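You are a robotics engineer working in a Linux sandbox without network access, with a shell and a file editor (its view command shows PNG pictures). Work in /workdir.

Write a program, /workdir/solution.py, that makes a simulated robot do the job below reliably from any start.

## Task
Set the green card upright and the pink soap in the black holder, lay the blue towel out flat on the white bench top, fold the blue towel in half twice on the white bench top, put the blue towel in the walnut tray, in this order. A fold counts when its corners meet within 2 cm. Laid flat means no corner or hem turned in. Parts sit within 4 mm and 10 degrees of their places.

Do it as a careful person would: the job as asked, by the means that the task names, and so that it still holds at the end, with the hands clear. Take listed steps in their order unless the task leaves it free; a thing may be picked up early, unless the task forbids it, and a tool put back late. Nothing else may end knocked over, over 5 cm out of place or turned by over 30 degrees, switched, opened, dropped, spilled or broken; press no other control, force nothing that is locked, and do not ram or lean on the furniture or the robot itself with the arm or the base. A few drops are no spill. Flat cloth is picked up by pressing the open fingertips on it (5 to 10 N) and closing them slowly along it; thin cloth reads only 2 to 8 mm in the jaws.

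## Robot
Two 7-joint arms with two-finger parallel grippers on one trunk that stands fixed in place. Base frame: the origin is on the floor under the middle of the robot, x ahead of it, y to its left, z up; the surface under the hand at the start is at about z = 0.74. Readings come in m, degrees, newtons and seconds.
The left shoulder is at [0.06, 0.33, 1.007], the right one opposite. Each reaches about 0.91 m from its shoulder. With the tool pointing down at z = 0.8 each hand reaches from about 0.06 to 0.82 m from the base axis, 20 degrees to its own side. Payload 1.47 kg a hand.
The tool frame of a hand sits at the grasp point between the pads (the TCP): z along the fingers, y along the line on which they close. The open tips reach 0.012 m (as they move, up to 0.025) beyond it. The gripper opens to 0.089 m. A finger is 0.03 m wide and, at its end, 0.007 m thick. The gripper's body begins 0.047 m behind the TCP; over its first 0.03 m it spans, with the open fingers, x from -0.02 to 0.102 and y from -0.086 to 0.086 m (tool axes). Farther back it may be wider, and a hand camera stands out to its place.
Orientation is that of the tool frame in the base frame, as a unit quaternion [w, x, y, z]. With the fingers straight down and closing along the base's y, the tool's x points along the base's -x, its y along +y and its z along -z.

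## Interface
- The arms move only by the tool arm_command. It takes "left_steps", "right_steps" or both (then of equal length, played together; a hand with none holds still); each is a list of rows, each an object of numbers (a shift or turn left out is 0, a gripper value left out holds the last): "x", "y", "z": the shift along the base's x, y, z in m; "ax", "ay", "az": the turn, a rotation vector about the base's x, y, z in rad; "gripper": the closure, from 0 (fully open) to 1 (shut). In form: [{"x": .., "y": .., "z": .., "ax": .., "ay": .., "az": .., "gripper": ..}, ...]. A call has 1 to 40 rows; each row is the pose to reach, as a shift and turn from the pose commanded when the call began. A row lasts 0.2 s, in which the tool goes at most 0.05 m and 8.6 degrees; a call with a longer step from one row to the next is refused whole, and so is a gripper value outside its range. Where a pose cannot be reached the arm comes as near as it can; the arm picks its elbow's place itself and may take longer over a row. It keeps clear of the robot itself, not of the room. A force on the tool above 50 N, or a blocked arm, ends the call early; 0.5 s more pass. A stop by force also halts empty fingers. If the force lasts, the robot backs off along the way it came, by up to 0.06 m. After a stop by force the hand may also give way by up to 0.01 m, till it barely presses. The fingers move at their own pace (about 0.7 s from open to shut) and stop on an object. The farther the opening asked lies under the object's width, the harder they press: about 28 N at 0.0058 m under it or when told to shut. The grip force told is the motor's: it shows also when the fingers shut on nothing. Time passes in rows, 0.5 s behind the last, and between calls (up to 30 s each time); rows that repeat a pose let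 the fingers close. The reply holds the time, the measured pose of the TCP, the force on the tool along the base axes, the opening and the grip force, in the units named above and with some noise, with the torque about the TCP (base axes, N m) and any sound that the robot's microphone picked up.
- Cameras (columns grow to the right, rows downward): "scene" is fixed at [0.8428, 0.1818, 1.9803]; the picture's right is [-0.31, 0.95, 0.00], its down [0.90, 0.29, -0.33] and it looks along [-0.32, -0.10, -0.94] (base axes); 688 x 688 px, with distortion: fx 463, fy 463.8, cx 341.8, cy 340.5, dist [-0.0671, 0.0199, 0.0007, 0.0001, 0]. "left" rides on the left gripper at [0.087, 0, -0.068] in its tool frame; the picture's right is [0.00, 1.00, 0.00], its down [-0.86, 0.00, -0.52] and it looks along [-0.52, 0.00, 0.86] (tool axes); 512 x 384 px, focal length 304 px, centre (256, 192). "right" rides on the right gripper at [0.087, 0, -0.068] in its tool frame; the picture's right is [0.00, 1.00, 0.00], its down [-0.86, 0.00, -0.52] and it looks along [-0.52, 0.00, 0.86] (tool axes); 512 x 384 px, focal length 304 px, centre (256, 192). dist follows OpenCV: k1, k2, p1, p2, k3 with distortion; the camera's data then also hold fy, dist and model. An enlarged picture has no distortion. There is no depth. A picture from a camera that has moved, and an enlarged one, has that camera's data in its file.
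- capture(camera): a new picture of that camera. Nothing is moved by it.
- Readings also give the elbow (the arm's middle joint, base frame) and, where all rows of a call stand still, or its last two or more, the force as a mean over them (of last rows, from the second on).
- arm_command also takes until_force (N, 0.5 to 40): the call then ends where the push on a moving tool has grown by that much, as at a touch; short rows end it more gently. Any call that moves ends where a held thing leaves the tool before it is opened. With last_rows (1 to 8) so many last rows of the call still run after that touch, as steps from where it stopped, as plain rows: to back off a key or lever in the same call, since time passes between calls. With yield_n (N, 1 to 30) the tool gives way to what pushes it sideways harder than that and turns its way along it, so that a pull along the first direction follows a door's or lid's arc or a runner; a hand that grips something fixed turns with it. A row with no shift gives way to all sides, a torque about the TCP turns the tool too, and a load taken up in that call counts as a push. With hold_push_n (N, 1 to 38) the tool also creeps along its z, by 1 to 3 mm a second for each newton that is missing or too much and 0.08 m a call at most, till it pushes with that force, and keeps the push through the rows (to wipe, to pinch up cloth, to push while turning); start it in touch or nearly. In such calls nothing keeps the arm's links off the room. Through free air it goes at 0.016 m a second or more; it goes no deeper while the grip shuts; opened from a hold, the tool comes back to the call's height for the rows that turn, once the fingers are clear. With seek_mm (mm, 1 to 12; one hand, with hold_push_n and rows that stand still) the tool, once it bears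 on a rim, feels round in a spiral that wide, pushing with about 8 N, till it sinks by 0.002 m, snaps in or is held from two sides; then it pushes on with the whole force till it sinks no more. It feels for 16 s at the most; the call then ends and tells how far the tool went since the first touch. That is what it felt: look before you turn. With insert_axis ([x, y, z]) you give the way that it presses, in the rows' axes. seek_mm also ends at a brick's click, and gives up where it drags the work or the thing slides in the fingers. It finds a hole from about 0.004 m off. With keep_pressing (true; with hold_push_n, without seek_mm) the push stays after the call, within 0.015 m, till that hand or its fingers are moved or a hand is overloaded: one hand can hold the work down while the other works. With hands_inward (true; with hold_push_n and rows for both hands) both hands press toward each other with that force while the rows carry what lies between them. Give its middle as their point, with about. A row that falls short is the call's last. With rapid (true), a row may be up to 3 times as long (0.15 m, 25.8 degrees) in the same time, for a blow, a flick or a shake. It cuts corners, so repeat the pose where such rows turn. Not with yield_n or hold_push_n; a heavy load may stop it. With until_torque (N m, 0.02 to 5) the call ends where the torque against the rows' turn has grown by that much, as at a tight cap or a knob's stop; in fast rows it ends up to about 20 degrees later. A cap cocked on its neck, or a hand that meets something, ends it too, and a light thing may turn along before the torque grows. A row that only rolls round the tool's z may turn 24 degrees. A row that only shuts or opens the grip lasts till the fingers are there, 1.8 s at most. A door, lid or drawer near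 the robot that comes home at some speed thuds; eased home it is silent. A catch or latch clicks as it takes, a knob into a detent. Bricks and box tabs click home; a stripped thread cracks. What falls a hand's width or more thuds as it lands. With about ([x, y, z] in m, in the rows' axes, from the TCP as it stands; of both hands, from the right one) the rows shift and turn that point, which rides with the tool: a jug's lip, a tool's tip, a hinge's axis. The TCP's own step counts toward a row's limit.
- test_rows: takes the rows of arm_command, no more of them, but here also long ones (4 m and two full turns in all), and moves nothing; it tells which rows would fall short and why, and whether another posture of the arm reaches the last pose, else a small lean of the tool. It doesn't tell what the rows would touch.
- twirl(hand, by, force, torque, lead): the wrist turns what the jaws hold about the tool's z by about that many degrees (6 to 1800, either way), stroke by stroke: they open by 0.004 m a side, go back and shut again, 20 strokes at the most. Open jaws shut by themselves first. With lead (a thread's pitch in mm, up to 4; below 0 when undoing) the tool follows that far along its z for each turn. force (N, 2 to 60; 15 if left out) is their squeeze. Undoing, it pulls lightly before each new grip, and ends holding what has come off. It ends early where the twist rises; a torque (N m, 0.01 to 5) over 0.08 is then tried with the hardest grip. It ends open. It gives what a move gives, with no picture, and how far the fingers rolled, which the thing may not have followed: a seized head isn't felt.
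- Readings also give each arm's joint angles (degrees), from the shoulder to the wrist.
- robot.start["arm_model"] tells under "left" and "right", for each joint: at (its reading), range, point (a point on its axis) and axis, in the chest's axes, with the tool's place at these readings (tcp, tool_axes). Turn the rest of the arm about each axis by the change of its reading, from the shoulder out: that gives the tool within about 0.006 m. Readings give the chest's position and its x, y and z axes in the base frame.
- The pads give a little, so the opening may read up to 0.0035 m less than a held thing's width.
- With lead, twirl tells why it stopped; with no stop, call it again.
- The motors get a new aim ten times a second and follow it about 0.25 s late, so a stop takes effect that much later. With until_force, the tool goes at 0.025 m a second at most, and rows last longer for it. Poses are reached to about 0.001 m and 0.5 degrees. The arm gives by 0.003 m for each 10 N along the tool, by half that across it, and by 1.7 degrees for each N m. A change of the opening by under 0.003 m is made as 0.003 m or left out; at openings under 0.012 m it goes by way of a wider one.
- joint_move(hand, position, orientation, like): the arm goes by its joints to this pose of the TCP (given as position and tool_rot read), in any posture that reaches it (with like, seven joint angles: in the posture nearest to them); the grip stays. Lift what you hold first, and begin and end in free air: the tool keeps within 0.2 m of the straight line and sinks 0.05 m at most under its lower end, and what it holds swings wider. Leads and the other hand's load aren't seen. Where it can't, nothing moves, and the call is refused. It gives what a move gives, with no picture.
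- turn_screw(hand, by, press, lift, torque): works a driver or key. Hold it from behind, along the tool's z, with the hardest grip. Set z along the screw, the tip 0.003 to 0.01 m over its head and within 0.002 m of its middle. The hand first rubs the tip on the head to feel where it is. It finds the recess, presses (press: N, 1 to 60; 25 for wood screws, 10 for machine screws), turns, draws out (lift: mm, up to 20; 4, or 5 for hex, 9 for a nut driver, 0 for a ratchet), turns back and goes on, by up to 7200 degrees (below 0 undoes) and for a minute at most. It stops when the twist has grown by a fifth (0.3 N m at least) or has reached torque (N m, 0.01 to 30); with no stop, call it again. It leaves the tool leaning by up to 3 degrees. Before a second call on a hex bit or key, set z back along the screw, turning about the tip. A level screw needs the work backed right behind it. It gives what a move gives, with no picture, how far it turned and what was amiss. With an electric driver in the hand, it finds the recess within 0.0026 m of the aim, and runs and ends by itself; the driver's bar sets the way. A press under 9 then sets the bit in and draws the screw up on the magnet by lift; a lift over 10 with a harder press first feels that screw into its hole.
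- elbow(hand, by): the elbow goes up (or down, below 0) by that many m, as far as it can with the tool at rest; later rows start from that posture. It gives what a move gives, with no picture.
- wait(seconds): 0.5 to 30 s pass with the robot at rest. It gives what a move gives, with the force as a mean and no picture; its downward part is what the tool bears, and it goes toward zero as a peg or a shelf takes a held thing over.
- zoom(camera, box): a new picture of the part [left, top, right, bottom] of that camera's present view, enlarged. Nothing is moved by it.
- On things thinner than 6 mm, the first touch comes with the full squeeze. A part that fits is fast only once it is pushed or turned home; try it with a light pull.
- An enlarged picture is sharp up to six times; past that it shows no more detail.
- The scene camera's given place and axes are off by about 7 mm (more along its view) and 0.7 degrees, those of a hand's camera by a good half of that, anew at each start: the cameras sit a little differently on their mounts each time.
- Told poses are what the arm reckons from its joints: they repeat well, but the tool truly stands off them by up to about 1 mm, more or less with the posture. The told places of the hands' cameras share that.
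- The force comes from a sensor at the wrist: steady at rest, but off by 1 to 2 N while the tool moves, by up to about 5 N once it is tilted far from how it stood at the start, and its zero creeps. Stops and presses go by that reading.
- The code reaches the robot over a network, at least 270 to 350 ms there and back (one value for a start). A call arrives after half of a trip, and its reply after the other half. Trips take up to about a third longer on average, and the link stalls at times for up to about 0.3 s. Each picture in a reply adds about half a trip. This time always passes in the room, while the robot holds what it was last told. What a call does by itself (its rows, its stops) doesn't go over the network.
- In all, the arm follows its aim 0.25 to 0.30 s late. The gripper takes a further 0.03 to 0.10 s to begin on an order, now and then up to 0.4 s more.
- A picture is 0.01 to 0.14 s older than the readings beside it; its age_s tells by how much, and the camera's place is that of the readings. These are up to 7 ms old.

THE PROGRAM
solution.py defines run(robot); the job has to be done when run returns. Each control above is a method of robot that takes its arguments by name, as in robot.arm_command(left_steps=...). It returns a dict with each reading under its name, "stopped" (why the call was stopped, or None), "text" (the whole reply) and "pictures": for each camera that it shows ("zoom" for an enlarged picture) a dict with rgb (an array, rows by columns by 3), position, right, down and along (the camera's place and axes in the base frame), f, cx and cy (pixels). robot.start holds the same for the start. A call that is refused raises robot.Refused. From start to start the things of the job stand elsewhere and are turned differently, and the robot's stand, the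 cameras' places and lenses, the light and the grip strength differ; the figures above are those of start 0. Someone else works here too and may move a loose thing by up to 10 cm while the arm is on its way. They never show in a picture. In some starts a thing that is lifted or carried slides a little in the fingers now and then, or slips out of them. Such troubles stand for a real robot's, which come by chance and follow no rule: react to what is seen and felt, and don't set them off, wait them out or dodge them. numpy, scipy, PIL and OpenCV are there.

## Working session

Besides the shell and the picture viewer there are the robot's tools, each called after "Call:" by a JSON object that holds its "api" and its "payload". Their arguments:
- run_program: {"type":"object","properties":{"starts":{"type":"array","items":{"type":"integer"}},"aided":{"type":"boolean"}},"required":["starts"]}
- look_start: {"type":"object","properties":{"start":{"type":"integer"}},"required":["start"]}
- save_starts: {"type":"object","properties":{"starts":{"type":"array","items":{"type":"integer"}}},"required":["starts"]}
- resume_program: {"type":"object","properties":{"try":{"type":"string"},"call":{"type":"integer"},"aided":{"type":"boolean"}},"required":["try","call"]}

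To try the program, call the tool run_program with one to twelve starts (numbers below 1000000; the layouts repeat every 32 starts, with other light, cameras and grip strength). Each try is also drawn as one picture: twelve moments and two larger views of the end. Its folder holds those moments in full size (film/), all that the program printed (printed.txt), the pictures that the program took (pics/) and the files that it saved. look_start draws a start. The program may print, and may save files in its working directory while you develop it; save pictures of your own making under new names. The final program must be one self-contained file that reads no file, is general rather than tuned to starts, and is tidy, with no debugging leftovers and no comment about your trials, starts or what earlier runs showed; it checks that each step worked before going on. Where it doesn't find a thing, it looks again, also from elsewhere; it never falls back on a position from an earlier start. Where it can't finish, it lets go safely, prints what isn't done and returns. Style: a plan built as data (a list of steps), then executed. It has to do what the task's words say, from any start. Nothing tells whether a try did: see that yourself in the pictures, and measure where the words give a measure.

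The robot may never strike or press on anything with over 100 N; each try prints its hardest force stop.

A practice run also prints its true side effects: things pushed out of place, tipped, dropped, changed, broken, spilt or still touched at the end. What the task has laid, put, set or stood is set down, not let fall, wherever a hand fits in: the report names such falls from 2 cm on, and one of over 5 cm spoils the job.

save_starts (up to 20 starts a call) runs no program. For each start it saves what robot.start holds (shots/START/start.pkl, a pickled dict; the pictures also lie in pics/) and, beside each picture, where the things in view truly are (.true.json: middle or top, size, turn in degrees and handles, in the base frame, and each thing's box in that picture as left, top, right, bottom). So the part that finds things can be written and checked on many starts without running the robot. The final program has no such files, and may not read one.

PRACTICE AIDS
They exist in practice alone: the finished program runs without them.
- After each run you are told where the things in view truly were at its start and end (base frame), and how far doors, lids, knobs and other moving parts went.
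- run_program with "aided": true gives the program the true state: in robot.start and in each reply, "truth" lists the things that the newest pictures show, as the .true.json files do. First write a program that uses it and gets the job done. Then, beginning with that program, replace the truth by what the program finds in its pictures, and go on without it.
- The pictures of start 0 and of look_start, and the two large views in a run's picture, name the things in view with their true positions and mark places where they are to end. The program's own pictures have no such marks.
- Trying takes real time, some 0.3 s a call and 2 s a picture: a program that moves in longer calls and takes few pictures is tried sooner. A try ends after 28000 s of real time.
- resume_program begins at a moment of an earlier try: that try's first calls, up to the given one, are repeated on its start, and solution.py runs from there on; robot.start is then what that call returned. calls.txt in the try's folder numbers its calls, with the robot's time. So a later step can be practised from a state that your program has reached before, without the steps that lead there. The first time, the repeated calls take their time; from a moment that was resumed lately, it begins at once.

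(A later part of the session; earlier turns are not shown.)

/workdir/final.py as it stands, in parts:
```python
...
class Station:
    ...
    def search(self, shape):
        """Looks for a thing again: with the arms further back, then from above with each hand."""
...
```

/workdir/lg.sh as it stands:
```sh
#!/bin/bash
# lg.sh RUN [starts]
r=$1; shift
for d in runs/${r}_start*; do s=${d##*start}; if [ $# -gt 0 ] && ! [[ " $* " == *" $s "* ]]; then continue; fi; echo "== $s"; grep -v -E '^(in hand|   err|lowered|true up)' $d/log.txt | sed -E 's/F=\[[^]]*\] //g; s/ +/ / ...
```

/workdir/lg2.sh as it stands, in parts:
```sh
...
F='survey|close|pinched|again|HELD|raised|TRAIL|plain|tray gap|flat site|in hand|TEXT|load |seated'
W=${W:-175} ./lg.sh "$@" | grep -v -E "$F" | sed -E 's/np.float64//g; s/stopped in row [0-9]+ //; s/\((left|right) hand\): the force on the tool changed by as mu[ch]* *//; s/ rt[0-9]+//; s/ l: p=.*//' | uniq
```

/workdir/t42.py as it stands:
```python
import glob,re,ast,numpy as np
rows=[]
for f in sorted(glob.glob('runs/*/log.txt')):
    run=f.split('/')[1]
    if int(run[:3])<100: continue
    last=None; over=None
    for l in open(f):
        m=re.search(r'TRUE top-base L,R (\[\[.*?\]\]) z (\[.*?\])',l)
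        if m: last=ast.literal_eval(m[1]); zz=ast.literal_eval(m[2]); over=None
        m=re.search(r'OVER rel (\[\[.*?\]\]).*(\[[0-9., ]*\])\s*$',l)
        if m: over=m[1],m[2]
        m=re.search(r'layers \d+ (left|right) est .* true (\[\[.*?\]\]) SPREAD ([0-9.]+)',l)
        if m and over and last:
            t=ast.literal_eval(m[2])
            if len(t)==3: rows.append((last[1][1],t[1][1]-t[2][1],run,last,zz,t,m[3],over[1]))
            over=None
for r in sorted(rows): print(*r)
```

```bash
cd /workdir; W=230 ./lg.sh 136 | grep -E '^==|STEP [3-6]|TRUE (top|layers)|OVER|overhang|lag |layers [0-9]+ (left|right)|sides|plain False|TROUBLE|pinched lean \[[0-9]+, [0-9]+\].*' | sed -E 's/ rt[0-9]+//; s/np.float64//g; s/ l: p=\[[^]]*\]//; s/ r: p=\[[^]]*\]//' | awk '/STEP 5/{p=1} /STEP 3/{p=0} /^==/{print} /TRUE top/{last=$0} /STEP 5/{print last} p' | grep -v 'TRUE top.*open 0.5$x' | uniq | cut -c1-190 | head -170
```

```text
== 66
[624] TRUE top-base L,R [[1, -2], [7, 1]] z [4, 3, 12, 16] open 0.51
[624] CK 250 STEP 5 fold the blue towel in half again
[646.6] pinched lean [14, 0] o=0.0096 o=0.0101
 OVER rel [[2, -2], [-1, -67], [5, -67]] z [4, 15, 57, 71] hands [[-18, -62], [-192, -68]] seen [-0.0, 2.0] base [614.0, 90.0] [0.0101, 0.0089]
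 layers 266 right est [[9, 11], [1, 24], [1, 24]] 23.7 | true [[3, -2], [0, 7], [1, -17]] SPREAD 24.0 top err [-7, 2]
 overhang 6.7
[668] lag 23.0 layers [[0, 0], [3, -2], [0, 7], [0, -17]] z [4, 10, 19, 27] # [0, 3, 2, 1] SPREAD 24.0 open 0.27 top 0.776
[698] lag 22.4 layers [[0, 0], [2, -3], [0, 4], [4, -19]] z [4, 11, 19, 27] # [0, 3, 2, 1] SPREAD 23.3 open 0.25 top 0.778
 sides [138.4 193.4 145.5 216.4] filled 1.062 yaw 0 [ 0.517 -0.165]
[725] TRUE layers [[0, 0], [0, -7], [-2, 1], [-1, -19]] z [5, 10, 19, 27] # [0, 3, 2, 1] SPREAD 20.0 open 0.24 top 0.785
 sides [138. 196.9 145.9 216.8] filled 1.063 yaw -0 [ 0.517 -0.164]
[725] TRUE layers [[0, 0], [0, -7], [-2, 1], [-1, -19]] z [5, 10, 19, 27] # [0, 3, 2, 1] SPREAD 20.0 open 0.24 top 0.785
[1241] TRUE top-base L,R [[1, 0], [11, 3]] z [3, 4, 10, 14] open 0.51
[1241] CK 508 STEP 5 fold the blue towel in half again
[1263.7] pinched lean [14, 0] o=0.0101 o=0.0096
 OVER rel [[1, 0], [-3, -67], [8, -65]] z [4, 10, 57, 65] hands [[-18, -62], [-188, -69]] seen [-0.0, 2.0] base [634.0, 88.0] [0.0091, 0.0091]
 layers 524 right est [[10, 18], [10, 18], [8, 19]] 20.6 | true [[1, 0], [6, 0], [0, -18]] SPREAD 19.0 top err [-8, 3]
 overhang 1.4
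[1286] lag 17.9 layers [[0, 0], [1, 0], [6, 0], [0, -18]] z [3, 9, 23, 30] # [1, 2, 3, 0] SPREAD 19.0 open 0.27 top 0.771
[1317] lag 16.9 layers [[0, 0], [1, 0], [6, 1], [2, -15]] z [3, 9, 23, 29] # [1, 2, 3, 0] SPREAD 16.5 open 0.26 top 0.775
 sides [139.9 208.1 144.1 222.4] filled 1.074 yaw -2 [ 0.529 -0.134]
[1343] TRUE layers [[0, 0], [1, 1], [6, 2], [4, -14]] z [3, 9, 22, 28] # [1, 2, 3, 0] SPREAD 16.3 open 0.27 top 0.777
[1343] CK 560 STEP 6 put the blue towel in the walnut t
== 70
[320] TRUE top-base L,R [[2, -1], [4, 4]] z [16, 9, 3, 10] open 0.52
[320] CK 144 STEP 5 fold the blue towel in half again
TROUBLE stopped in row 7 (left hand): the arm was blocked (arm near the other arm)
 sides [291. 215.5 288.4 215.6] filled 1.023 yaw -8 [0.529 0.201]
[346] TRUE top-base L,R [[2, -1], [4, 4]] z [16, 9, 3, 10] open 0.52
 sides [292.3 215.7 289.1 217.3] filled 1.026 yaw -8 [0.529 0.2 ]
[346] TRUE top-base L,R [[2, -1], [4, 4]] z [16, 9, 3, 10] open 0.52
[346] CK 157 STEP 5 fold the blue towel in half again
[367.9] pinched lean [14, 8] o=0.0121 o=0.0095
 OVER rel [[2, 0], [2, -70], [6, -71]] z [3, 9, 68, 77] hands [[-19, -64], [-185, -66]] seen [1.0, -0.0] base [657.0, 327.0] [0.0121, 0.0085]
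 layers 173 left est [[2, 14], [1, 16], [1, 16]] 15.7 | true [[2, 0], [4, 3], [3, -15]] SPREAD 17.3 top err [-3, 1]
 overhang 2.3
[386] lag 17.7 layers [[0, 0], [2, 0], [4, 3], [3, -15]] z [3, 9, 17, 22] # [2, 1, 0, 3] SPREAD 17.3 open 0.27 top 0.778
[415] lag 18.6 layers [[0, 0], [2, -1], [4, 1], [6, -15]] z [3, 9, 17, 23] # [2, 1, 0, 3] SPREAD 16.3 open 0.26 top 0.776
 sides [137.1 205.2 140.2 215.8] filled 1.090 yaw -11 [0.514 0.135]
[442] TRUE layers [[0, 0], [2, -2], [4, 0], [5, -14]] z [3, 9, 17, 22] # [2, 1, 0, 3] SPREAD 15.1 open 0.26 top 0.775
[442] CK 208 STEP 6 put the blue towel in the walnut t
[472] tray lag 15.2 layers [[0, 0], [2, -1], [5, 2], [5, -8]] z [8, 14, 22, 28] # [2, 1, 0, 3] SPREAD 10.2 open 0.25 top 0.787
 layers 224 left est [[3, 5], [0, 10], [0, 10]] 9.8 | true [[2, -1], [5, 2], [5, -8]] SPREAD 10.2 top err [-2, 0]
 sides [135.7 211.2 137.9 198.3] filled 1.078 yaw -12 [ 0.48 -0.115]
[483] TRUE layers [[0, 0], [2, -1], [5, 2], [5, -8]] z [8, 14, 22, 28] # [2, 1, 0, 3] SPREAD 10.2 open 0.25 top 0.787
== 71
[404] TRUE top-base L,R [[7, -1], [3, 0]] z [12, 11, 3, 4] open 0.52
[404] CK 193 STEP 5 fold the blue towel in half again
TROUBLE stopped in row 6 (left hand): the arm was blocked (arm near the other arm)
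 sides [290.6 214.7 288.4 215.3] filled 1.034 yaw -7 [0.528 0.296]
[429] TRUE top-base L,R [[7, -1], [3, 0]] z [12, 11, 3, 4] open 0.52
 sides [292.6 217.8 292.1 215.9] filled 1.030 yaw -8 [0.528 0.299]
[429] TRUE top-base L,R [[7, -1], [3, 0]] z [12, 11, 3, 4] open 0.52
[429] CK 206 STEP 5 fold the blue towel in half again
[449.5] pinched lean [14, 0] o=0.01 o=0.0092
 OVER rel [[7, -1], [7, -69], [9, -67]] z [3, 11, 57, 68] hands [[-14, -65], [-188, -66]] seen [6.0, -1.0] base [653.0, 425.0] [0.0096, 0.0084]
 layers 222 left est [[3, 16], [1, 18], [1, 18]] 17.6 | true [[7, -1], [9, 13], [10, -6]] SPREAD 19.1 top err [-7, 3]
 overhang 15.0
[469] lag 16.3 layers [[0, 0], [7, -1], [9, 14], [10, -6]] z [3, 8, 21, 28] # [2, 1, 0, 3] SPREAD 19.1 open 0.28 top 0.781
[494] lag 16.3 layers [[0, 0], [6, -1], [10, 16], [12, -4]] z [3, 8, 18, 28] # [2, 1, 0, 3] SPREAD 20.1 open 0.27 top 0.776
 sides [148.4 204.7 151.9 214. ] filled 1.074 yaw -13 [0.509 0.234]
[520] TRUE layers [[0, 0], [6, -2], [10, 16], [13, -3]] z [3, 8, 18, 27] # [2, 1, 0, 3] SPREAD 19.0 open 0.27 top 0.777
[520] CK 257 STEP 6 put the blue towel in the walnut t
[554] tray lag 15.8 layers [[0, 0], [8, 0], [14, 20], [17, 3]] z [8, 13, 24, 32] # [2, 1, 0, 3] SPREAD 24.8 open 0.27 top 0.781
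 layers 274 left est [[1, 14], [0, 16], [0, 16]] 15.8 | true [[8, 0], [14, 20], [17, 3]] SPREAD 24.8 top err [-5, 0]
 layers 279 left est [[0, 9], [0, 9], [-1, 10]] 10.5 | true [[9, -1], [14, 22], [17, 9]] SPREAD 26.2 top err [-4, 1]
 sides [148.7 211.4 149.2 209.1] filled 1.098 yaw -6 [0.516 0.002]
[574] TRUE layers [[0, 0], [9, -1], [15, 22], [17, 9]] z [8, 13, 20, 28] # [2, 1, 0, 3] SPREAD 26.2 open 0.28 top 0.781
== 72
[275] TRUE top-base L,R [[-4, -2], [1, 0]] z [3, 3, 14, 20] open 0.5
[275] CK 131 STEP 5 fold the blue towel in half again
[301.6] pinched lean [14, 16] o=0.0088 o=0.0109
 OVER rel [[-4, -2], [-4, -67], [-9, -70]] z [3, 20, 63, 77] hands [[-24, -61], [-195, -65]] seen [-6.0, 5.0] base [844.0, 44.0] [0.0104, 0.0068]
 layers 147 right est [[3, 18], [3, 18], [1, 19]] 18.8 | true [[-1, -2], [-2, 11], [-4, -9]] SPREAD 20.2 top err [-3, 3]
 overhang 8.0
[321] lag 19.9 layers [[0, 0], [-1, -2], [-1, 11], [-4, -9]] z [3, 9, 20, 27] # [0, 3, 2, 1] SPREAD 20.2 open 0.27 top 0.793
[352] lag 20.4 layers [[0, 0], [-2, -2], [-5, 12], [-7, -10]] z [3, 9, 20, 30] # [0, 3, 2, 1] SPREAD 21.9 open 0.26 top 0.785
 sides [140.2 205.9 146.6 214.4] filled 1.063 yaw -37 [ 0.688 -0.142]
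[380] TRUE layers [[0, 0], [-4, -37], [-1, -28], [-10, -31]] z [3, 9, 15, 22] # [0, 3, 2, 1] SPREAD 36.8 open 0.26 top 0.787
 plain False
 sides [140.3 206.9 147.1 217.9] filled 1.062 yaw -37 [ 0.69 -0.142]
[380] TRUE layers [[0, 0], [-4, -37], [-1, -28], [-10, -31]] z [3, 9, 15, 22] # [0, 3, 2, 1] SPREAD 36.8 open 0.26 top 0.787
 plain False
[380] TRUE layers [[0, 0], [-3, -37], [-1, -28], [-10, -32]] z [3, 9, 15, 22] # [0, 3, 2, 1] SPREAD 36.8 open 0.26 top 0.787
[819] TRUE top-base L,R [[-15, -7], [-4, 0]] z [3, 3, 11, 20] open 0.51
[819] CK 368 STEP 5 fold the blue towel in half again
 OVER rel [[-14, -8], [1, -78], [-9, -88]] z [3, 11, 70, 81] hands [[-42, -72], [-697, 304]] seen [1.0, -6.0] base [868.0, 5.0] [0.0091, 0.04]
 layers 381 right est [[2, 29], [-9, 49], [-18, 52]] 55.2 | true [[-15, -8], [-8, -2], [12, -31]] SPREAD 35.5 top err [-4, -23]
 overhang 5.5
[851] lag -0.4 layers [[0, 0], [-16, -7], [-8, -2], [10, -31]] z [3, 11, 21, 33] # [1, 2, 3, 0] SPREAD 35.5 open 0.29 top 0.785
 sides [146. 220.7 148.4 213.7] filled 1.136 yaw -15 [ 0.745 -0.045]
[851] TRUE layers [[0, 0], [-16, -7], [-8, -2], [10, -31]] z [3, 11, 21, 33] # [1, 2, 3, 0] SPREAD 35.5 open 0.29 top 0.785
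 plain False
 sides [146.5 221.8 147.8 217.3] filled 1.137 yaw -15 [ 0.747 -0.045]
[851] TRUE layers [[0, 0], [-16, -7], [-8, -2], [10, -31]] z [3, 11, 21, 33] # [1, 2, 3, 0] SPREAD 35.5 open 0.29 top 0.785
 plain False
[851] TRUE layers [[0, 0], [-16, -7], [-8, -2], [10, -31]] z [3, 11, 21, 33] # [1, 2, 3, 0] SPREAD 35.5 open 0.29 top 0.785
== 73
== 76
[330] TRUE top-base L,R [[1, 0], [4, 4]] z [3, 6, 15, 12] open 0.52
[330] CK 150 STEP 5 fold the blue towel in half again
[352.4] pinched lean [14, 2] o=0.0109 o=0.0112
 OVER rel [[1, 1], [5, -67], [6, -68]] z [3, 12, 59, 78] hands [[-16, -61], [-185, -69]] seen [1.0, 3.0] base [612.0, 31.0] [0.0109, 0.0104]
 layers 166 right est [[5, 16], [4, 17], [4, 17]] 17.8 | true [[1, 1], [10, 8], [8, -12]] SPREAD 20.0 top err [-5, 3]
 overhang 5.2
[376] lag 17.0 layers [[0, 0], [1, 1], [10, 8], [8, -12]] z [3, 9, 16, 25] # [0, 3, 2, 1] SPREAD 20.0 open 0.28 top 0.786
[407] lag 14.7 layers [[0, 0], [1, 1], [11, 9], [12, -8]] z [3, 9, 15, 24] # [0, 3, 2, 1] SPREAD 17.0 open 0.27 top 0.776
 sides [143.9 207.9 147.7 216.9] filled 1.088 yaw -7 [ 0.535 -0.207]
[433] TRUE layers [[0, 0], [1, 0], [12, 9], [14, -5]] z [3, 9, 15, 23] # [0, 3, 2, 1] SPREAD 15.3 open 0.27 top 0.776
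[433] CK 202 STEP 6 put the blue towel in the walnut t
[462] tray lag 14.0 layers [[0, 0], [1, -3], [14, 8], [14, -5]] z [8, 14, 21, 28] # [0, 3, 2, 1] SPREAD 17.0 open 0.26 top 0.784
 sides [144.9 211.2 145.8 207.1] filled 1.077 yaw 5 [ 0.576 -0.475]
[462] TRUE layers [[0, 0], [1, -3], [14, 8], [14, -5]] z [8, 14, 21, 28] # [0, 3, 2, 1] SPREAD 17.0 open 0.26 top 0.784
== 78
[299] TRUE top-base L,R [[0, -2], [0, 0]] z [4, 8, 17, 15] open 0.51
[299] CK 137 STEP 5 fold the blue towel in half again
[321.0] pinched lean [14, 0] o=0.008 o=0.0084
 OVER rel [[-1, -1], [-3, -64], [-3, -67]] z [4, 15, 65, 79] hands [[-22, -64], [-194, -68]] seen [-4.0, 1.0] base [655.0, 97.0] [0.0076, 0.0072]
 layers 153 right est [[10, 24], [2, 37], [2, 37]] 37.6 | true [[0, -1], [-3, 8], [-3, -31]] SPREAD 39.1 top err [-6, 0]
 overhang 5.5
[340] lag 37.7 layers [[0, 0], [0, -1], [-3, 8], [-3, -31]] z [4, 11, 16, 21] # [0, 3, 2, 1] SPREAD 39.1 open 0.27 top 0.784
[369] lag 35.8 layers [[0, 0], [1, 0], [-3, 9], [-1, -27]] z [4, 11, 17, 22] # [0, 3, 2, 1] SPREAD 36.0 open 0.26 top 0.78
 layers 175 left est [[7, 23], [0, 35], [0, 35]] 34.7 | true [[1, 0], [-3, 9], [-1, -27]] SPREAD 36.0 top err [-4, 0]
 layers 180 left est [[3, 16], [-4, 26], [-5, 27]] 27.4 | true [[1, 0], [-4, 9], [1, -20]] SPREAD 29.1 top err [-2, 2]
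 layers 185 left est [[3, 10], [-4, 20], [-6, 21]] 22.1 | true [[1, 0], [-4, 9], [0, -14]] SPREAD 23.1 top err [-1, 0]
 layers 190 left est [[2, 7], [-6, 20], [-7, 21]] 22.4 | true [[1, 0], [-4, 10], [2, -10]] SPREAD 20.4 top err [-1, -1]
 layers 195 left est [[1, 6], [-8, 21], [-9, 22]] 23.8 | true [[0, 0], [-6, 13], [1, -6]] SPREAD 19.6 top err [0, -4]
 sides [138.8 209.4 149.6 211.1] filled 1.092 yaw 7 [ 0.541 -0.029]
[420] TRUE layers [[0, 0], [0, 0], [-3, 14], [-1, -6]] z [4, 10, 19, 21] # [0, 3, 2, 1] SPREAD 19.6 open 0.27 top 0.778
 sides [140.2 210.1 151.5 211.3] filled 1.091 yaw 7 [ 0.54 -0.03]
[420] TRUE layers [[0, 0], [0, 0], [-3, 14], [-1, -6]] z [4, 10, 19, 21] # [0, 3, 2, 1] SPREAD 19.6 open 0.27 top 0.778
[730] TRUE top-base L,R [[2, -1], [2, 0]] z [6, 7, 13, 13] open 0.52
[730] CK 323 STEP 5 fold the blue towel in half again
[752.9] pinched lean [14, 0] o=0.0064 o=0.01
 OVER rel [[1, 0], [3, -70], [3, -69]] z [6, 13, 57, 70] hands [[-19, -66], [-191, -70]] seen [-0.0, 0.0] base [652.0, 103.0] [0.0096, 0.006]
 layers 339 right est [[6, 5], [1, 17], [-1, 19]] 18.7 | true [[2, 0], [0, 7], [-1, -12]] SPREAD 19.0 top err [-4, 1]
 overhang 7.5
[772] lag 19.7 layers [[0, 0], [2, 0], [0, 7], [-1, -12]] z [4, 10, 20, 22] # [0, 3, 2, 1] SPREAD 19.0 open 0.28 top 0.786
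[803] lag 16.6 layers [[0, 0], [1, 0], [-1, 6], [-3, -10]] z [4, 10, 19, 22] # [0, 3, 2, 1] SPREAD 16.1 open 0.26 top 0.78
 sides [134.3 197.7 145.5 213.4] filled 1.076 yaw -4 [ 0.542 -0.124]
[829] TRUE layers [[0, 0], [1, 0], [-1, 6], [-2, -7]] z [4, 10, 19, 22] # [0, 3, 2, 1] SPREAD 13.2 open 0.25 top 0.789
[829] CK 374 STEP 6 put the blue towel in the walnut t
[859] tray lag 16.4 layers [[0, 0], [3, 2], [1, 9], [-2, -3]] z [9, 15, 24, 27] # [0, 3, 2, 1] SPREAD 12.5 open 0.25 top 0.788
 layers 390 right est [[10, 0], [5, 10], [4, 12]] 12.8 | true [[3, 2], [1, 9], [-2, -3]] SPREAD 12.5 top err [-4, 0]
 sides [135.7 214.3 148.2 209.6] filled 1.075 yaw -13 [ 0.669 -0.385]
[869] TRUE layers [[0, 0], [3, 2], [1, 9], [-2, -3]] z [9, 15, 24, 27] # [0, 3, 2, 1] SPREAD 12.5 open 0.25 top 0.788
== 83
[274] TRUE top-base L,R [[1, -5], [9, 3]] z [3, 4, 10, 15] open 0.51
[274] CK 131 STEP 5 fold the blue towel in half again
[294.1] pinched lean [14, 0] o=0.0061 o=0.0096
 OVER rel [[0, -5], [-3, -68], [7, -68]] z [4, 10, 57, 64] hands [[-16, -65], [-190, -67]] seen [3.0, -1.0] base [620.0, 69.0] [0.0093, 0.0052]
 layers 147 right est [[11, 19], [11, 19], [9, 20]] 22.0 | true [[1, -6], [9, -5], [0, -23]] SPREAD 23.2 top err [-3, 3]
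 overhang 1.7
[314] lag 18.8 layers [[0, 0], [1, -6], [9, -5], [0, -23]] z [4, 9, 24, 29] # [1, 2, 3, 0] SPREAD 23.2 open 0.27 top 0.779
[341] lag 16.9 layers [[0, 0], [-2, -4], [5, -3], [-2, -20]] z [3, 9, 22, 29] # [1, 2, 3, 0] SPREAD 20.1 open 0.25 top 0.787
 sides [134.3 193.2 141.4 226.1] filled 1.072 yaw -2 [ 0.534 -0.183]
[370] TRUE layers [[0, 0], [-2, -8], [5, -8], [-1, -22]] z [4, 9, 22, 28] # [1, 2, 3, 0] SPREAD 22.1 open 0.24 top 0.794
 sides [136.1 194.2 141.4 227.7] filled 1.073 yaw -2 [ 0.535 -0.183]
[370] TRUE layers [[0, 0], [-2, -8], [5, -8], [-1, -22]] z [4, 9, 22, 28] # [1, 2, 3, 0] SPREAD 22.1 open 0.24 top 0.794
[1075] TRUE top-base L,R [[-1, -5], [12, 1]] z [11, 15, 3, 3] open 0.51
[1075] CK 457 STEP 5 fold the blue towel in half again
[1095.1] pinched lean [14, 0] o=0.0128 o=0.0107
 OVER rel [[-1, -5], [-8, -68], [2, -68]] z [3, 15, 57, 72] hands [[-16, -64], [-187, -64]] seen [3.0, -1.0] base [620.0, 62.0] [0.0107, 0.0119]
 layers 473 right est [[13, 17], [11, 18], [11, 18]] 21.3 | true [[1, -4], [5, -1], [-3, -20]] SPREAD 20.9 top err [-4, 4]
 overhang 3.6
[1114] lag 18.3 layers [[0, 0], [1, -4], [5, -1], [-3, -20]] z [3, 12, 21, 29] # [2, 1, 0, 3] SPREAD 20.9 open 0.27 top 0.781
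[1139] lag 16.3 layers [[0, 0], [-1, -3], [6, 0], [0, -17]] z [3, 12, 20, 29] # [2, 1, 0, 3] SPREAD 18.1 open 0.25 top 0.78
 sides [136.5 202.2 141.8 222.1] filled 1.043 yaw 16 [ 0.534 -0.191]
[1167] TRUE layers [[0, 0], [-1, -2], [5, 3], [0, -10]] z [3, 12, 20, 27] # [2, 1, 0, 3] SPREAD 14.0 open 0.25 top 0.789
```

```bash
cd /workdir; python3 t42.py | cut -c1-170; grep -n "SKEW" src_v1/*.py src_v2/*.py | head
```

```text
0 15 136_start95 [[-2, 3], [0, 0]] [3, 11, 18, 12] [[-2, 3], [-1, 9], [2, -6]] 15.0 [0.0118, 0.0095]
0 19 136_start71 [[7, -1], [3, 0]] [12, 11, 3, 4] [[7, -1], [9, 13], [10, -6]] 19.1 [0.0096, 0.0084]
0 19 136_start78 [[2, -1], [2, 0]] [6, 7, 13, 13] [[2, 0], [0, 7], [-1, -12]] 19.0 [0.0096, 0.006]
0 20 136_start72 [[-4, -2], [1, 0]] [3, 3, 14, 20] [[-1, -2], [-2, 11], [-4, -9]] 20.2 [0.0104, 0.0068]
0 29 136_start72 [[-15, -7], [-4, 0]] [3, 3, 11, 20] [[-15, -8], [-8, -2], [12, -31]] 35.5 [0.0091, 0.04]
0 39 136_start78 [[0, -2], [0, 0]] [4, 8, 17, 15] [[0, -1], [-3, 8], [-3, -31]] 39.1 [0.0076, 0.0072]
1 19 136_start83 [[-1, -5], [12, 1]] [11, 15, 3, 3] [[1, -4], [5, -1], [-3, -20]] 20.9 [0.0107, 0.0119]
1 24 136_start66 [[1, -2], [7, 1]] [4, 3, 12, 16] [[3, -2], [0, 7], [1, -17]] 24.0 [0.0101, 0.0089]
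2 -10 136_start93 [[0, 1], [1, 2]] [3, 3, 11, 16] [[0, 0], [12, -38], [12, -28]] 39.6 [0.0104, 0.0048]
3 15 132_start31 [[-4, 1], [3, 3]] [16, 13, 3, 8] [[-3, 2], [-6, 17], [-6, 2]] 18.4 [0.0119, 0.0063]
3 18 136_start66 [[1, 0], [11, 3]] [3, 4, 10, 14] [[1, 0], [6, 0], [0, -18]] 19.0 [0.0091, 0.0091]
3 18 136_start83 [[1, -5], [9, 3]] [3, 4, 10, 15] [[1, -6], [9, -5], [0, -23]] 23.2 [0.0093, 0.0052]
3 19 136_start91 [[3, 0], [-1, 3]] [3, 4, 11, 21] [[3, 0], [6, 21], [5, 2]] 21.6 [0.0103, 0.008]
4 16 132_start6 [[-4, 4], [0, 4]] [25, 8, 3, 11] [[-4, 4], [-4, 8], [-6, -8]] 16.5 [0.0144, 0.0067]
4 18 132_start10 [[-7, -3], [-2, 4]] [6, 3, 16, 18] [[-5, -2], [4, 11], [6, -7]] 18.1 [0.0109, 0.0112]
4 18 132_start6 [[1, 1], [4, 4]] [3, 7, 14, 10] [[1, 1], [2, 4], [3, -14]] 18.0 [0.0125, 0.0064]
4 18 136_start70 [[2, -1], [4, 4]] [16, 9, 3, 10] [[2, 0], [4, 3], [3, -15]] 17.3 [0.0121, 0.0085]
4 20 136_start76 [[1, 0], [4, 4]] [3, 6, 15, 12] [[1, 1], [10, 8], [8, -12]] 20.0 [0.0109, 0.0104]
5 16 132_start19 [[-2, 1], [2, 5]] [20, 14, 3, 8] [[-2, 1], [-5, 4], [-3, -12]] 16.1 [0.0072, 0.0084]
5 16 132_start27 [[-3, 3], [2, 5]] [4, 3, 13, 18] [[-3, 3], [-4, 32], [-7, 16]] 32.4 [0.0141, 0.0072]
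5 16 132_start31 [[-4, 2], [3, 5]] [4, 10, 14, 9] [[-4, 3], [-9, 10], [-5, -6]] 16.5 [0.0077, 0.0088]
6 12 113_start6 [[-1, 2], [5, 6]] [13, 9, 3, 3] [[-1, 2], [-4, 23], [-4, 11]] 23.0 [0.0077, 0.0096]
6 18 112_start14 [[2, 5], [0, 6]] [12, 14, 4, 5] [[2, 4], [1, 9], [-4, -9]] 18.7 [0.012, 0.0087]
7 15 132_start10 [[-7, 2], [2, 7]] [15, 15, 4, 9] [[-7, 3], [5, -6], [3, -21]] 26.0 [0.0136, 0.01]
7 18 132_start28 [[-8, 1], [-1, 7]] [3, 3, 14, 15] [[-7, 0], [-1, 1], [2, -17]] 19.3 [0.0128, 0.01]
8 17 132_start7 [[1, 2], [4, 8]] [3, 7, 13, 11] [[0, 2], [10, 2], [8, -15]] 18.7 [0.0108, 0.0048]
8 26 112_start3 [[-6, 3], [0, 8]] [3, 3, 14, 10] [[-6, 3], [1, 2], [2, -24]] 28.2 [0.0056, 0.0036]
src_v1/j_fold.py:10:    SKEW = 0.005              # the upper half is laid to the left by part of what the second crease takes up
src_v1/j_fold.py:69:            centre = (bases["left"].tip + bases["right"].tip) / 2 + self.SPRING[0] * across(side) + self.SKEW * side
src_v1/j_fold.py:70:            side = direction(angle_of(side) + math.degrees(self.SKEW / 0.2))
src_v2/j_fold.py:10:    SKEW = 0.005              # the upper half is laid to the left by part of what the second crease takes up
src_v2/j_fold.py:74:            centre = (bases["left"].tip + bases["right"].tip) / 2 + self.SPRING[0] * across(side) + self.SKEW * side
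src_v2/j_fold.py:75:            side = direction(angle_of(side) + math.degrees(self.SKEW / 0.2))
```

```bash
cd /workdir; python3 - <<'E'
import glob,re,ast
for f in sorted(glob.glob('runs/*/log.txt')):
    run=f.split('/')[1]
    if int(run[:3])<114: continue
    seq=[]; 
    for l in list(open(f))+['CK']:
        m=re.search(r'layers (\d+) (left|right) est .* true (\[\[.*?\]\]) SPREAD ([0-9.]+)',l)
        if m:
            t=ast.literal_eval(m[3])
            if len(t)==3: seq.append('%d/%d/%d(%.0f)'%(t[0][1],t[1][1],t[2][1],float(m[4])))
        m=re.search(r'(tray lag|lag) ([0-9.]+) layers (\[\[.*?\]\]).*SPREAD ([0-9.]+)',l)
        if m:
            t=ast.literal_eval(m[3]); seq.append('%s:%d/%d/%d(%.0f)'%(m[1][0].upper(),t[1][1],t[2][1],t[3][1],float(m[4])))
        m=re.search(r'TRUE layers (\[\[.*?\]\]).*SPREAD ([0-9.]+)',l)
        if m:
            t=ast.literal_eval(m[1]); s='=%d/%d/%d(%.0f)'%(t[1][1],t[2][1],t[3][1],float(m[2]))
            if not seq or seq[-1]!=s: seq.append(s)
        if 'STEP 3' in l or l=='CK':
            if len(seq)>1: print(run,*seq)
            seq=[]
E
```

```text
118_start12 10/11/-11(23) 10/11/-11(23) 10/12/-7(20) 10/10/-5(18) 2/2/-2(14) 1/2/0(15) =3/6/2(15) 6/8/-2(12) 5/8/-2(12) =6/8/-2(12)
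132_start10 -2/11/-7(18) L:-2/11/-7(18) =-2/11/-7(18) T:-1/13/-1(18) =-1/13/-1(18)
132_start10 3/-6/-21(26) L:3/-6/-21(26) L:-7/-14/-33(34) -7/-14/-33(34) -7/-12/-29(30) -7/-10/-27(29) -7/-8/-24(27) =-5/-8/-25(28)
132_start19 1/4/-12(16) L:1/4/-12(16) L:1/4/-12(16) =1/4/-12(16) T:-2/-1/-11(11) =-2/-1/-11(11)
132_start27 3/32/16(32) L:3/32/16(32) =3/32/16(32)
132_start28 0/1/-17(19) L:0/1/-17(19) L:0/-1/-16(21) =1/-2/-15(19) T:0/-2/-10(13) 0/-2/-10(13) =0/-2/-10(13)
132_start31 2/17/2(18) L:2/18/3(18) =2/18/3(18) T:-2/14/3(16) -2/14/3(16) =-2/14/3(16)
132_start31 3/10/-6(16) L:3/10/-6(16) L:2/6/-7(14) =2/6/-7(14) T:0/4/-4(12) =0/4/-3(12)
132_start6 4/8/-8(16) L:4/9/-8(16) L:3/7/-7(14) =2/5/-5(10) T:0/1/-6(8) 0/1/-6(8) =0/1/-6(8)
132_start6 1/4/-14(18) L:1/4/-14(18) L:1/3/-14(17) =1/0/-11(12) T:1/-1/-9(10) 1/-1/-9(10) =1/-1/-9(10)
132_start7 2/2/-15(19) L:2/2/-15(19) L:1/3/-15(21) 1/3/-15(21) 1/-11/4(18) 2/-7/5(16) =2/-8/4(16) T:-1/6/-6(18) -1/6/-6(18) -1/7/-3(19) =-2/7/-3(19)
136_start66 -2/7/-17(24) L:-2/7/-17(24) L:-3/4/-19(23) =-7/1/-19(20)
136_start66 0/0/-18(19) L:0/0/-18(19) L:0/1/-15(16) =1/2/-14(16)
136_start70 0/3/-15(17) L:0/3/-15(17) L:-1/1/-15(16) =-2/0/-14(15) T:-1/2/-8(10) -1/2/-8(10) =-1/2/-8(10)
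136_start71 -1/13/-6(19) L:-1/14/-6(19) L:-1/16/-4(20) =-2/16/-3(19) T:0/20/3(25) 0/20/3(25) -1/22/9(26) =-1/22/9(26)
136_start72 -2/11/-9(20) L:-2/11/-9(20) L:-2/12/-10(22) =-37/-28/-31(37) =-37/-28/-32(37)
136_start72 -8/-2/-31(36) =-7/-2/-31(36)
136_start76 1/8/-12(20) L:1/8/-12(20) L:1/9/-8(17) =0/9/-5(15) T:-3/8/-5(17) =-3/8/-5(17)
136_start78 -1/8/-31(39) L:-1/8/-31(39) L:0/9/-27(36) 0/9/-27(36) 0/9/-20(29) 0/9/-14(23) 0/10/-10(20) 0/13/-6(20) =0/14/-6(20)
136_start78 0/7/-12(19) L:0/7/-12(19) L:0/6/-10(16) =0/6/-7(13) T:2/9/-3(12) 2/9/-3(12) =2/9/-3(12)
136_start83 -6/-5/-23(23) L:-6/-5/-23(23) L:-4/-3/-20(20) =-8/-8/-22(22)
136_start83 -4/-1/-20(21) L:-4/-1/-20(21) L:-3/0/-17(18) =-2/3/-10(14) T:1/6/-7(14) 1/6/-7(14) =1/6/-7(14)
136_start91 0/21/2(22) L:0/21/2(22) =0/21/2(22)
136_start93 0/-38/-28(40) L:0/-38/-28(40) L:0/27/9(29) =29/0/12(32)
136_start95 3/9/-6(15) L:3/9/-6(15) L:2/7/-7(14) =2/7/-7(14) T:-4/-1/-10(10) =-4/-1/-10(10)
```

```bash
cd /workdir; W=230 ./lg.sh 136 91 93 95 | grep -E '^==|STEP [3-6]|TRUE (top|layers)|OVER|overhang|second fold|layers [0-9]+ (left|right)|TROUBLE|pinched lean \[[0-9]+, [0-9]+\].*' | sed -E 's/ rt[0-9]+//; s/np.float64//g; s/ l: p=\[[^]]*\]//; s/ r: p=\[[^]]*\]//' | awk '/STEP 5/{p=1} /STEP 3/{p=0} /^==/{print} /TRUE top/{last=$0} /STEP 5/{print last} p' | uniq | cut -c1-190 | head -70
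```

```text
== 91
[410] TRUE top-base L,R [[2, -2], [-1, 0]] z [15, 12, 3, 3] open 0.51
[410] CK 189 STEP 5 fold the blue towel in half again
 second fold [((6.8), {'right': (0.022,), 'left': (8, -40)}, {'right': 180, 'left': 0})]
[428.7] pinched lean [14, 16] o=0.0048 o=0.0092
 OVER rel [[2, -2], [0, -66], [1, -65]] z [3, 12, 55, 67] hands [[-20, -62], [-177, -58]] seen [0.0, 3.0] base [634.0, -77.0] [0.0087, 0.0048]
TROUBLE the top layer of the towel is not smooth
[445] TRUE layers [[0, 0], [2, -2], [10, -67], [11, -67]] z [3, 12, 28, 43] # [2, 1, 3, 0] SPREAD 68.0 open 0.24 top 0.79
[445] TRUE layers [[0, 0], [2, -2], [11, -67], [11, -67]] z [3, 12, 28, 43] # [2, 1, 3, 0] SPREAD 68.0 open 0.24 top 0.79
[811] TRUE top-base L,R [[3, 0], [-1, 3]] z [3, 4, 11, 21] open 0.51
[811] CK 341 STEP 5 fold the blue towel in half again
 second fold [((8.2), {'right': (0.022,), 'left': (8, -20)}, {'right': 180, 'left': 180})]
[833.7] pinched lean [14, 27] o=0.0085 o=0.0108
 OVER rel [[3, 0], [5, -64], [1, -65]] z [4, 9, 55, 78] hands [[-18, -60], [-179, -60]] seen [3.0, 3.0] base [615.0, -54.0] [0.0103, 0.008]
 layers 357 right est [[6, 15], [6, 15], [4, 17]] 17.2 | true [[3, 0], [6, 21], [5, 2]] SPREAD 21.6 top err [-5, 4]
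 overhang 19.2
[858] TRUE layers [[0, 0], [3, 0], [7, 21], [5, 2]] z [3, 8, 12, 27] # [1, 2, 3, 0] SPREAD 21.6 open 0.28 top 0.776
== 93
[812] TRUE top-base L,R [[0, 1], [1, 2]] z [3, 3, 11, 16] open 0.51
[812] CK 351 STEP 5 fold the blue towel in half again
 second fold [((17.1), {'right': (0.022,), 'left': (16, -40)}, {'right': 180, 'left': 180})]
[837.7] pinched lean [14, 37] o=0.0052 o=0.0104
 OVER rel [[0, 0], [4, -65], [3, -68]] z [3, 11, 56, 76] hands [[-21, -61], [-170, -61]] seen [-0.0, 2.0] base [641.0, -138.0] [0.0104, 0.0048]
 layers 367 right est [[-1, 37], [-7, 47], [-9, 48]] 49.2 | true [[0, 0], [12, -38], [12, -28]] SPREAD 39.6 top err [-6, -23]
 overhang -4.4
[907] TRUE layers [[0, 0], [12, 29], [0, 0], [15, 12]] z [3, 7, 8, 24] # [1, 3, 2, 0] SPREAD 31.9 open 0.29 top 0.773
== 95
[332] TRUE top-base L,R [[0, 1], [-5, 2]] z [3, 3, 9, 20] open 0.51
[332] CK 154 STEP 5 fold the blue towel in half again
 second fold [((7.9), {'left': (0.022,), 'right': (8, 0)}, {'left': 180, 'right': 180})]
[353.6] pinched lean [14, 8] o=0.0103 o=0.0061
 OVER rel [[0, 1], [1, -67], [-2, -67]] z [3, 9, 58, 74] hands [[-20, -63], [-192, -63]] seen [0.0, 0.0] base [638.0, 417.0] [0.0103, 0.0049]
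TROUBLE the top layer of the towel is not smooth
[372] TRUE layers [[0, 0], [0, 1], [2, -59], [-1, -52]] z [3, 9, 35, 46] # [1, 2, 0, 3] SPREAD 60.1 open 0.25 top 0.787
[372] TRUE layers [[0, 0], [0, 1], [3, -59], [-1, -52]] z [3, 9, 35, 46] # [1, 2, 0, 3] SPREAD 60.1 open 0.25 top 0.787
[372] TRUE layers [[0, 0], [0, 1], [2, -59], [-1, -52]] z [3, 9, 35, 46] # [1, 2, 0, 3] SPREAD 60.1 open 0.25 top 0.787
[715] TRUE top-base L,R [[-2, 3], [0, 0]] z [3, 11, 18, 12] open 0.52
[715] CK 323 STEP 5 fold the blue towel in half again
 second fold [((8.0), {'left': (0.022,), 'right': (8, 0)}, {'left': 180, 'right': 180})]
[735.7] pinched lean [14, 8] o=0.0118 o=0.0106
 OVER rel [[-2, 3], [-3, -67], [0, -65]] z [3, 12, 67, 73] hands [[-24, -61], [-191, -63]] seen [-6.0, 4.0] base [646.0, 412.0] [0.0118, 0.0095]
 layers 339 left est [[3, 0], [-2, 13], [-3, 14]] 15.0 | true [[-2, 3], [-1, 9], [2, -6]] SPREAD 15.0 top err [-3, 1]
 overhang 4.8
[783] TRUE layers [[0, 0], [-2, 2], [-1, 7], [1, -7]] z [3, 9, 19, 21] # [0, 3, 2, 1] SPREAD 14.0 open 0.26 top 0.777
[783] CK 362 STEP 6 put the blue towel in the walnut t
[815] TRUE layers [[0, 0], [1, -4], [4, -1], [3, -10]] z [8, 14, 23, 27] # [0, 3, 2, 1] SPREAD 10.4 open 0.26 top 0.784
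```

```bash
cd /workdir; grep -n -B1 -A8 "def .*pinch" src_v1/j_fold.py | head -60; grep -h "second fold \[" runs/13[0-9]*/log.txt | sed 's/np.float64//g' | sort | uniq -c | sort -rn | head -40; cp -r src src_v3
```

```text
76-
77:    def side_pinches(self, near, far, lean):
78-        """The two grips on the right side of the once folded towel; the near hand leans away from the far one."""
79-        hem = unit(near.tip - far.tip)
80-        inward = across(-hem)
81-        how = dict(height=0.017, sweep=0.021 * inward)
82-        return [Pinch(near.tip - 0.028 * hem + 0.017 * inward, -hem, tilt=self.TILT * inward - lean * hem, **how),
83-                Pinch(far.tip + 0.022 * hem + 0.017 * inward, hem, tilt=self.TILT * inward, **how)]
84-
85-    def share_out(self, near, far, way):
--
166-
167:    def crease_pinch(self, towel):
168-        """The grip on the middle of the second crease: one finger holds the pile down while the other pushes the crease up."""
169-        along, inward = towel.axes[:2, :2].T
170-        return Pinch(towel.origin[:2] + (self.BITE / 2 - 0.008) * inward, -along, self.BITE, 10.0,
171-                     self.TILT * inward, 0.015, (self.BITE - 0.02) / 2 * inward)
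172-
173-    def bed(self, towel):
174-        """Where the middle of the crease is to lie in the tray."""
175-        tray = self.station.where(TRAY)
      2   second fold [((9.9), {'left': (0.022,), 'right': (0, 0)}, {'left': 180, 'right': 180})]
      2   second fold [((4.1), {'right': (0.022,), 'left': (0, 0)}, {'right': 180, 'left': 180})]
      1   second fold [((8.2), {'right': (0.022,), 'left': (8, -20)}, {'right': 180, 'left': 180})]
      1   second fold [((8.0), {'left': (0.022,), 'right': (8, 0)}, {'left': 180, 'right': 180})]
      1   second fold [((7.9), {'left': (0.022,), 'right': (8, 0)}, {'left': 180, 'right': 180})]
      1   second fold [((6.8), {'right': (0.022,), 'left': (8, -40)}, {'right': 180, 'left': 0})]
      1   second fold [((6.3), {'left': (0.022,), 'right': (8, 0)}, {'left': 180, 'right': 180})]
      1   second fold [((6.2), {'left': (0.022,), 'right': (8, 0)}, {'left': 180, 'right': 180})]
      1   second fold [((4.6), {'right': (0.022,), 'left': (0, 0)}, {'right': 180, 'left': 180})]
      1   second fold [((4.5), {'right': (0.022,), 'left': (0, 0)}, {'right': 180, 'left': 180})]
      1   second fold [((4.4), {'right': (0.022,), 'left': (0, 0)}, {'right': 180, 'left': 180})]
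      1   second fold [((3.9), {'right': (0.022,), 'left': (0, 0)}, {'right': 180, 'left': 180})]
      1   second fold [((3.8), {'right': (0.022,), 'left': (0, 0)}, {'right': 180, 'left': 180})]
      1   second fold [((28.8), {'right': (0.045,)}, {'right': 180})]
      1   second fold [((17.1), {'right': (0.022,), 'left': (16, -40)}, {'right': 180, 'left': 180})]
      1   second fold [((16.2), {'right': (0.022,), 'left': (16, 0)}, {'right': 180, 'left': 180})]
```

```bash
cd /workdir; W=200 ./lg.sh 136 73 | grep -v -E 'survey|close|again|raised' | sed -E 's/ rt[0-9]+//; s/np.float64//g' | awk '/STEP 3/{p=1} p' | uniq | grep -n -B12 -m1 "would meet" | cut -c1-200; W=200 ./lg.sh 136 93 | grep -v -E 'survey|close|again|raised' | sed -E 's/ rt[0-9]+//; s/np.float64//g' | grep -B8 -A6 -m1 "fell short" | cut -c1-200
```

```text
94-[590] look 232 area 0.38 open 0.44 | 0.0 #3 d2 | 2.5 #2 d1 | 2.7 #2 d111
95- TRAIL 232 second l #0 open 0.44 q3 25 D r0.14 z 3 in 2 - | B r0.35 z 4 in 3 dbt 0.0 | C r0.39 z 3 in 3 dbt 2.5
96- second 6.4 [120.8 6.4 14.7 11.6 16.2 98.5]
97-[607.0] pinched lean [15] l: p=[0.6 0.62 0.78] o=0.0047 r: p=[0.5 0.304 0.745] o=0.0065
98- HELD l #0 d18 o4.7 r #3 d19 o6.1
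99-[618.1] stretched 0.358 stopped in row 7 (left hand): the force on the tool changed by as much l: p=[0.333 0.51 1.2 ] o=0.0047 r: p=[0.272 0.158 1.201] o=0.0061
100- wide right {'left': ((3.8), [0.59, 0.2], 20), 'right': ((0.4), [0.6, 0.3], -30)}
101-[636] look 248 area 0.98 open 0.97 | 0.0 #2 d2 | 0.0 #1 d3 | 0.1 #0 d2
102- TRAIL 248 second r #3 open 0.97 q3 13 D r0.26 z 3 in 4 dbt 0.0 | B r0.42 z 3 in 1 dbt 0.1 | C r0.49 z 4 in 3 dbt 0.0
103- second 1.1 [1.1 2.6]
104-[651.1] pinched lean [0] l: p=[0.423 0.215 0.743] o=0.0076 r: p=[0.622 0.089 0.77 ] o=0.0061
105- HELD r #3 d18 o6.1 l #2 d18 o6.5
106:[653.0] trouble the hands would meet l: p=[0.421 0.214 0.846] o=0.0065 r: p=[0.622 0.088 0.848] o=0.0061
[228.1] pinched lean [42] l: p=[ 0.581 -0.354 0.751] o=0.0059 r: p=[ 0.515 -0.586 0.78 ] o=0.0089
 HELD r #2 d105 o8.9 l #3 d20 o5.6
[239.2] stretched 0.302 stopped in row 10 (left hand): the force on the tool changed by as muc l: p=[ 0.336 -0.276 1.2 ] o=0.0056 r: p=[ 0.415 -0.568 1.2 ] o=0.0089
 wide left {'left': ((1.5), [0.59, -0.41], 20), 'right': ((8.5), [0.54, -0.37], 180)}
[254] look 123 area 0.59 open 0.61 | 0.0 #0 d7
 TRAIL 123 second l #3 open 0.61 q3 9 D r0.25 z 3 in 65 - | B r0.39 z 3 in 7 dbt 0.0 | C r0.32 z 3 in 8 - 
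 second 99 []
 TEXT 125 clock: 259.5 left_position: [0.5951, -0.3598, 1.0927] left_tool_rot: [-0.049, -0.616, 0.639, -0.458] left_ft_force: [-1.0, -0.8, -0.6] left_ft_torque: [0.04, -0.07, 0.18] left_opening: 0.005
[259.5] trouble an arm fell short l: p=[ 0.608 -0.376 1.078] o=0.0056 r: p=[ 0.301 -0.519 1. ] o=0.0396
 TEXT 127 clock: 263.4 left_position: [0.5879, -0.3737, 1.118] left_tool_rot: [0.108, 0.654, -0.563, 0.494] left_ft_force: [-0.5, -0.3, -1.1] left_ft_torque: [-0.03, -0.08, 0.09] left_opening: 0.0056 
[263.4] trouble an arm fell short l: p=[ 0.601 -0.391 1.106] o=0.0056 r: p=[ 0.301 -0.519 1. ] o=0.0396
 TEXT 129 clock: 266.6 left_position: [0.5797, -0.3896, 1.14] left_tool_rot: [-0.058, -0.554, 0.614, -0.559] left_ft_force: [-0.6, -0.7, -0.8] left_ft_torque: [0.0, -0.03, 0.16] left_opening: 0.0056 l
[266.6] trouble an arm fell short l: p=[ 0.593 -0.408 1.131] o=0.0056 r: p=[ 0.301 -0.519 1. ] o=0.0396
 TEXT 130 clock: 268.5 left_position: [0.5791, -0.3869, 1.1272] left_tool_rot: [0.077, 0.446, -0.494, 0.742] left_ft_force: [-1.5, -0.6, -0.7] left_ft_torque: [-0.01, 0.05, 0.24] left_opening: 0.0056 
[268.5] trouble an arm fell short l: p=[ 0.594 -0.407 1.13 ] o=0.0056 r: p=[ 0.301 -0.519 1. ] o=0.0396
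```

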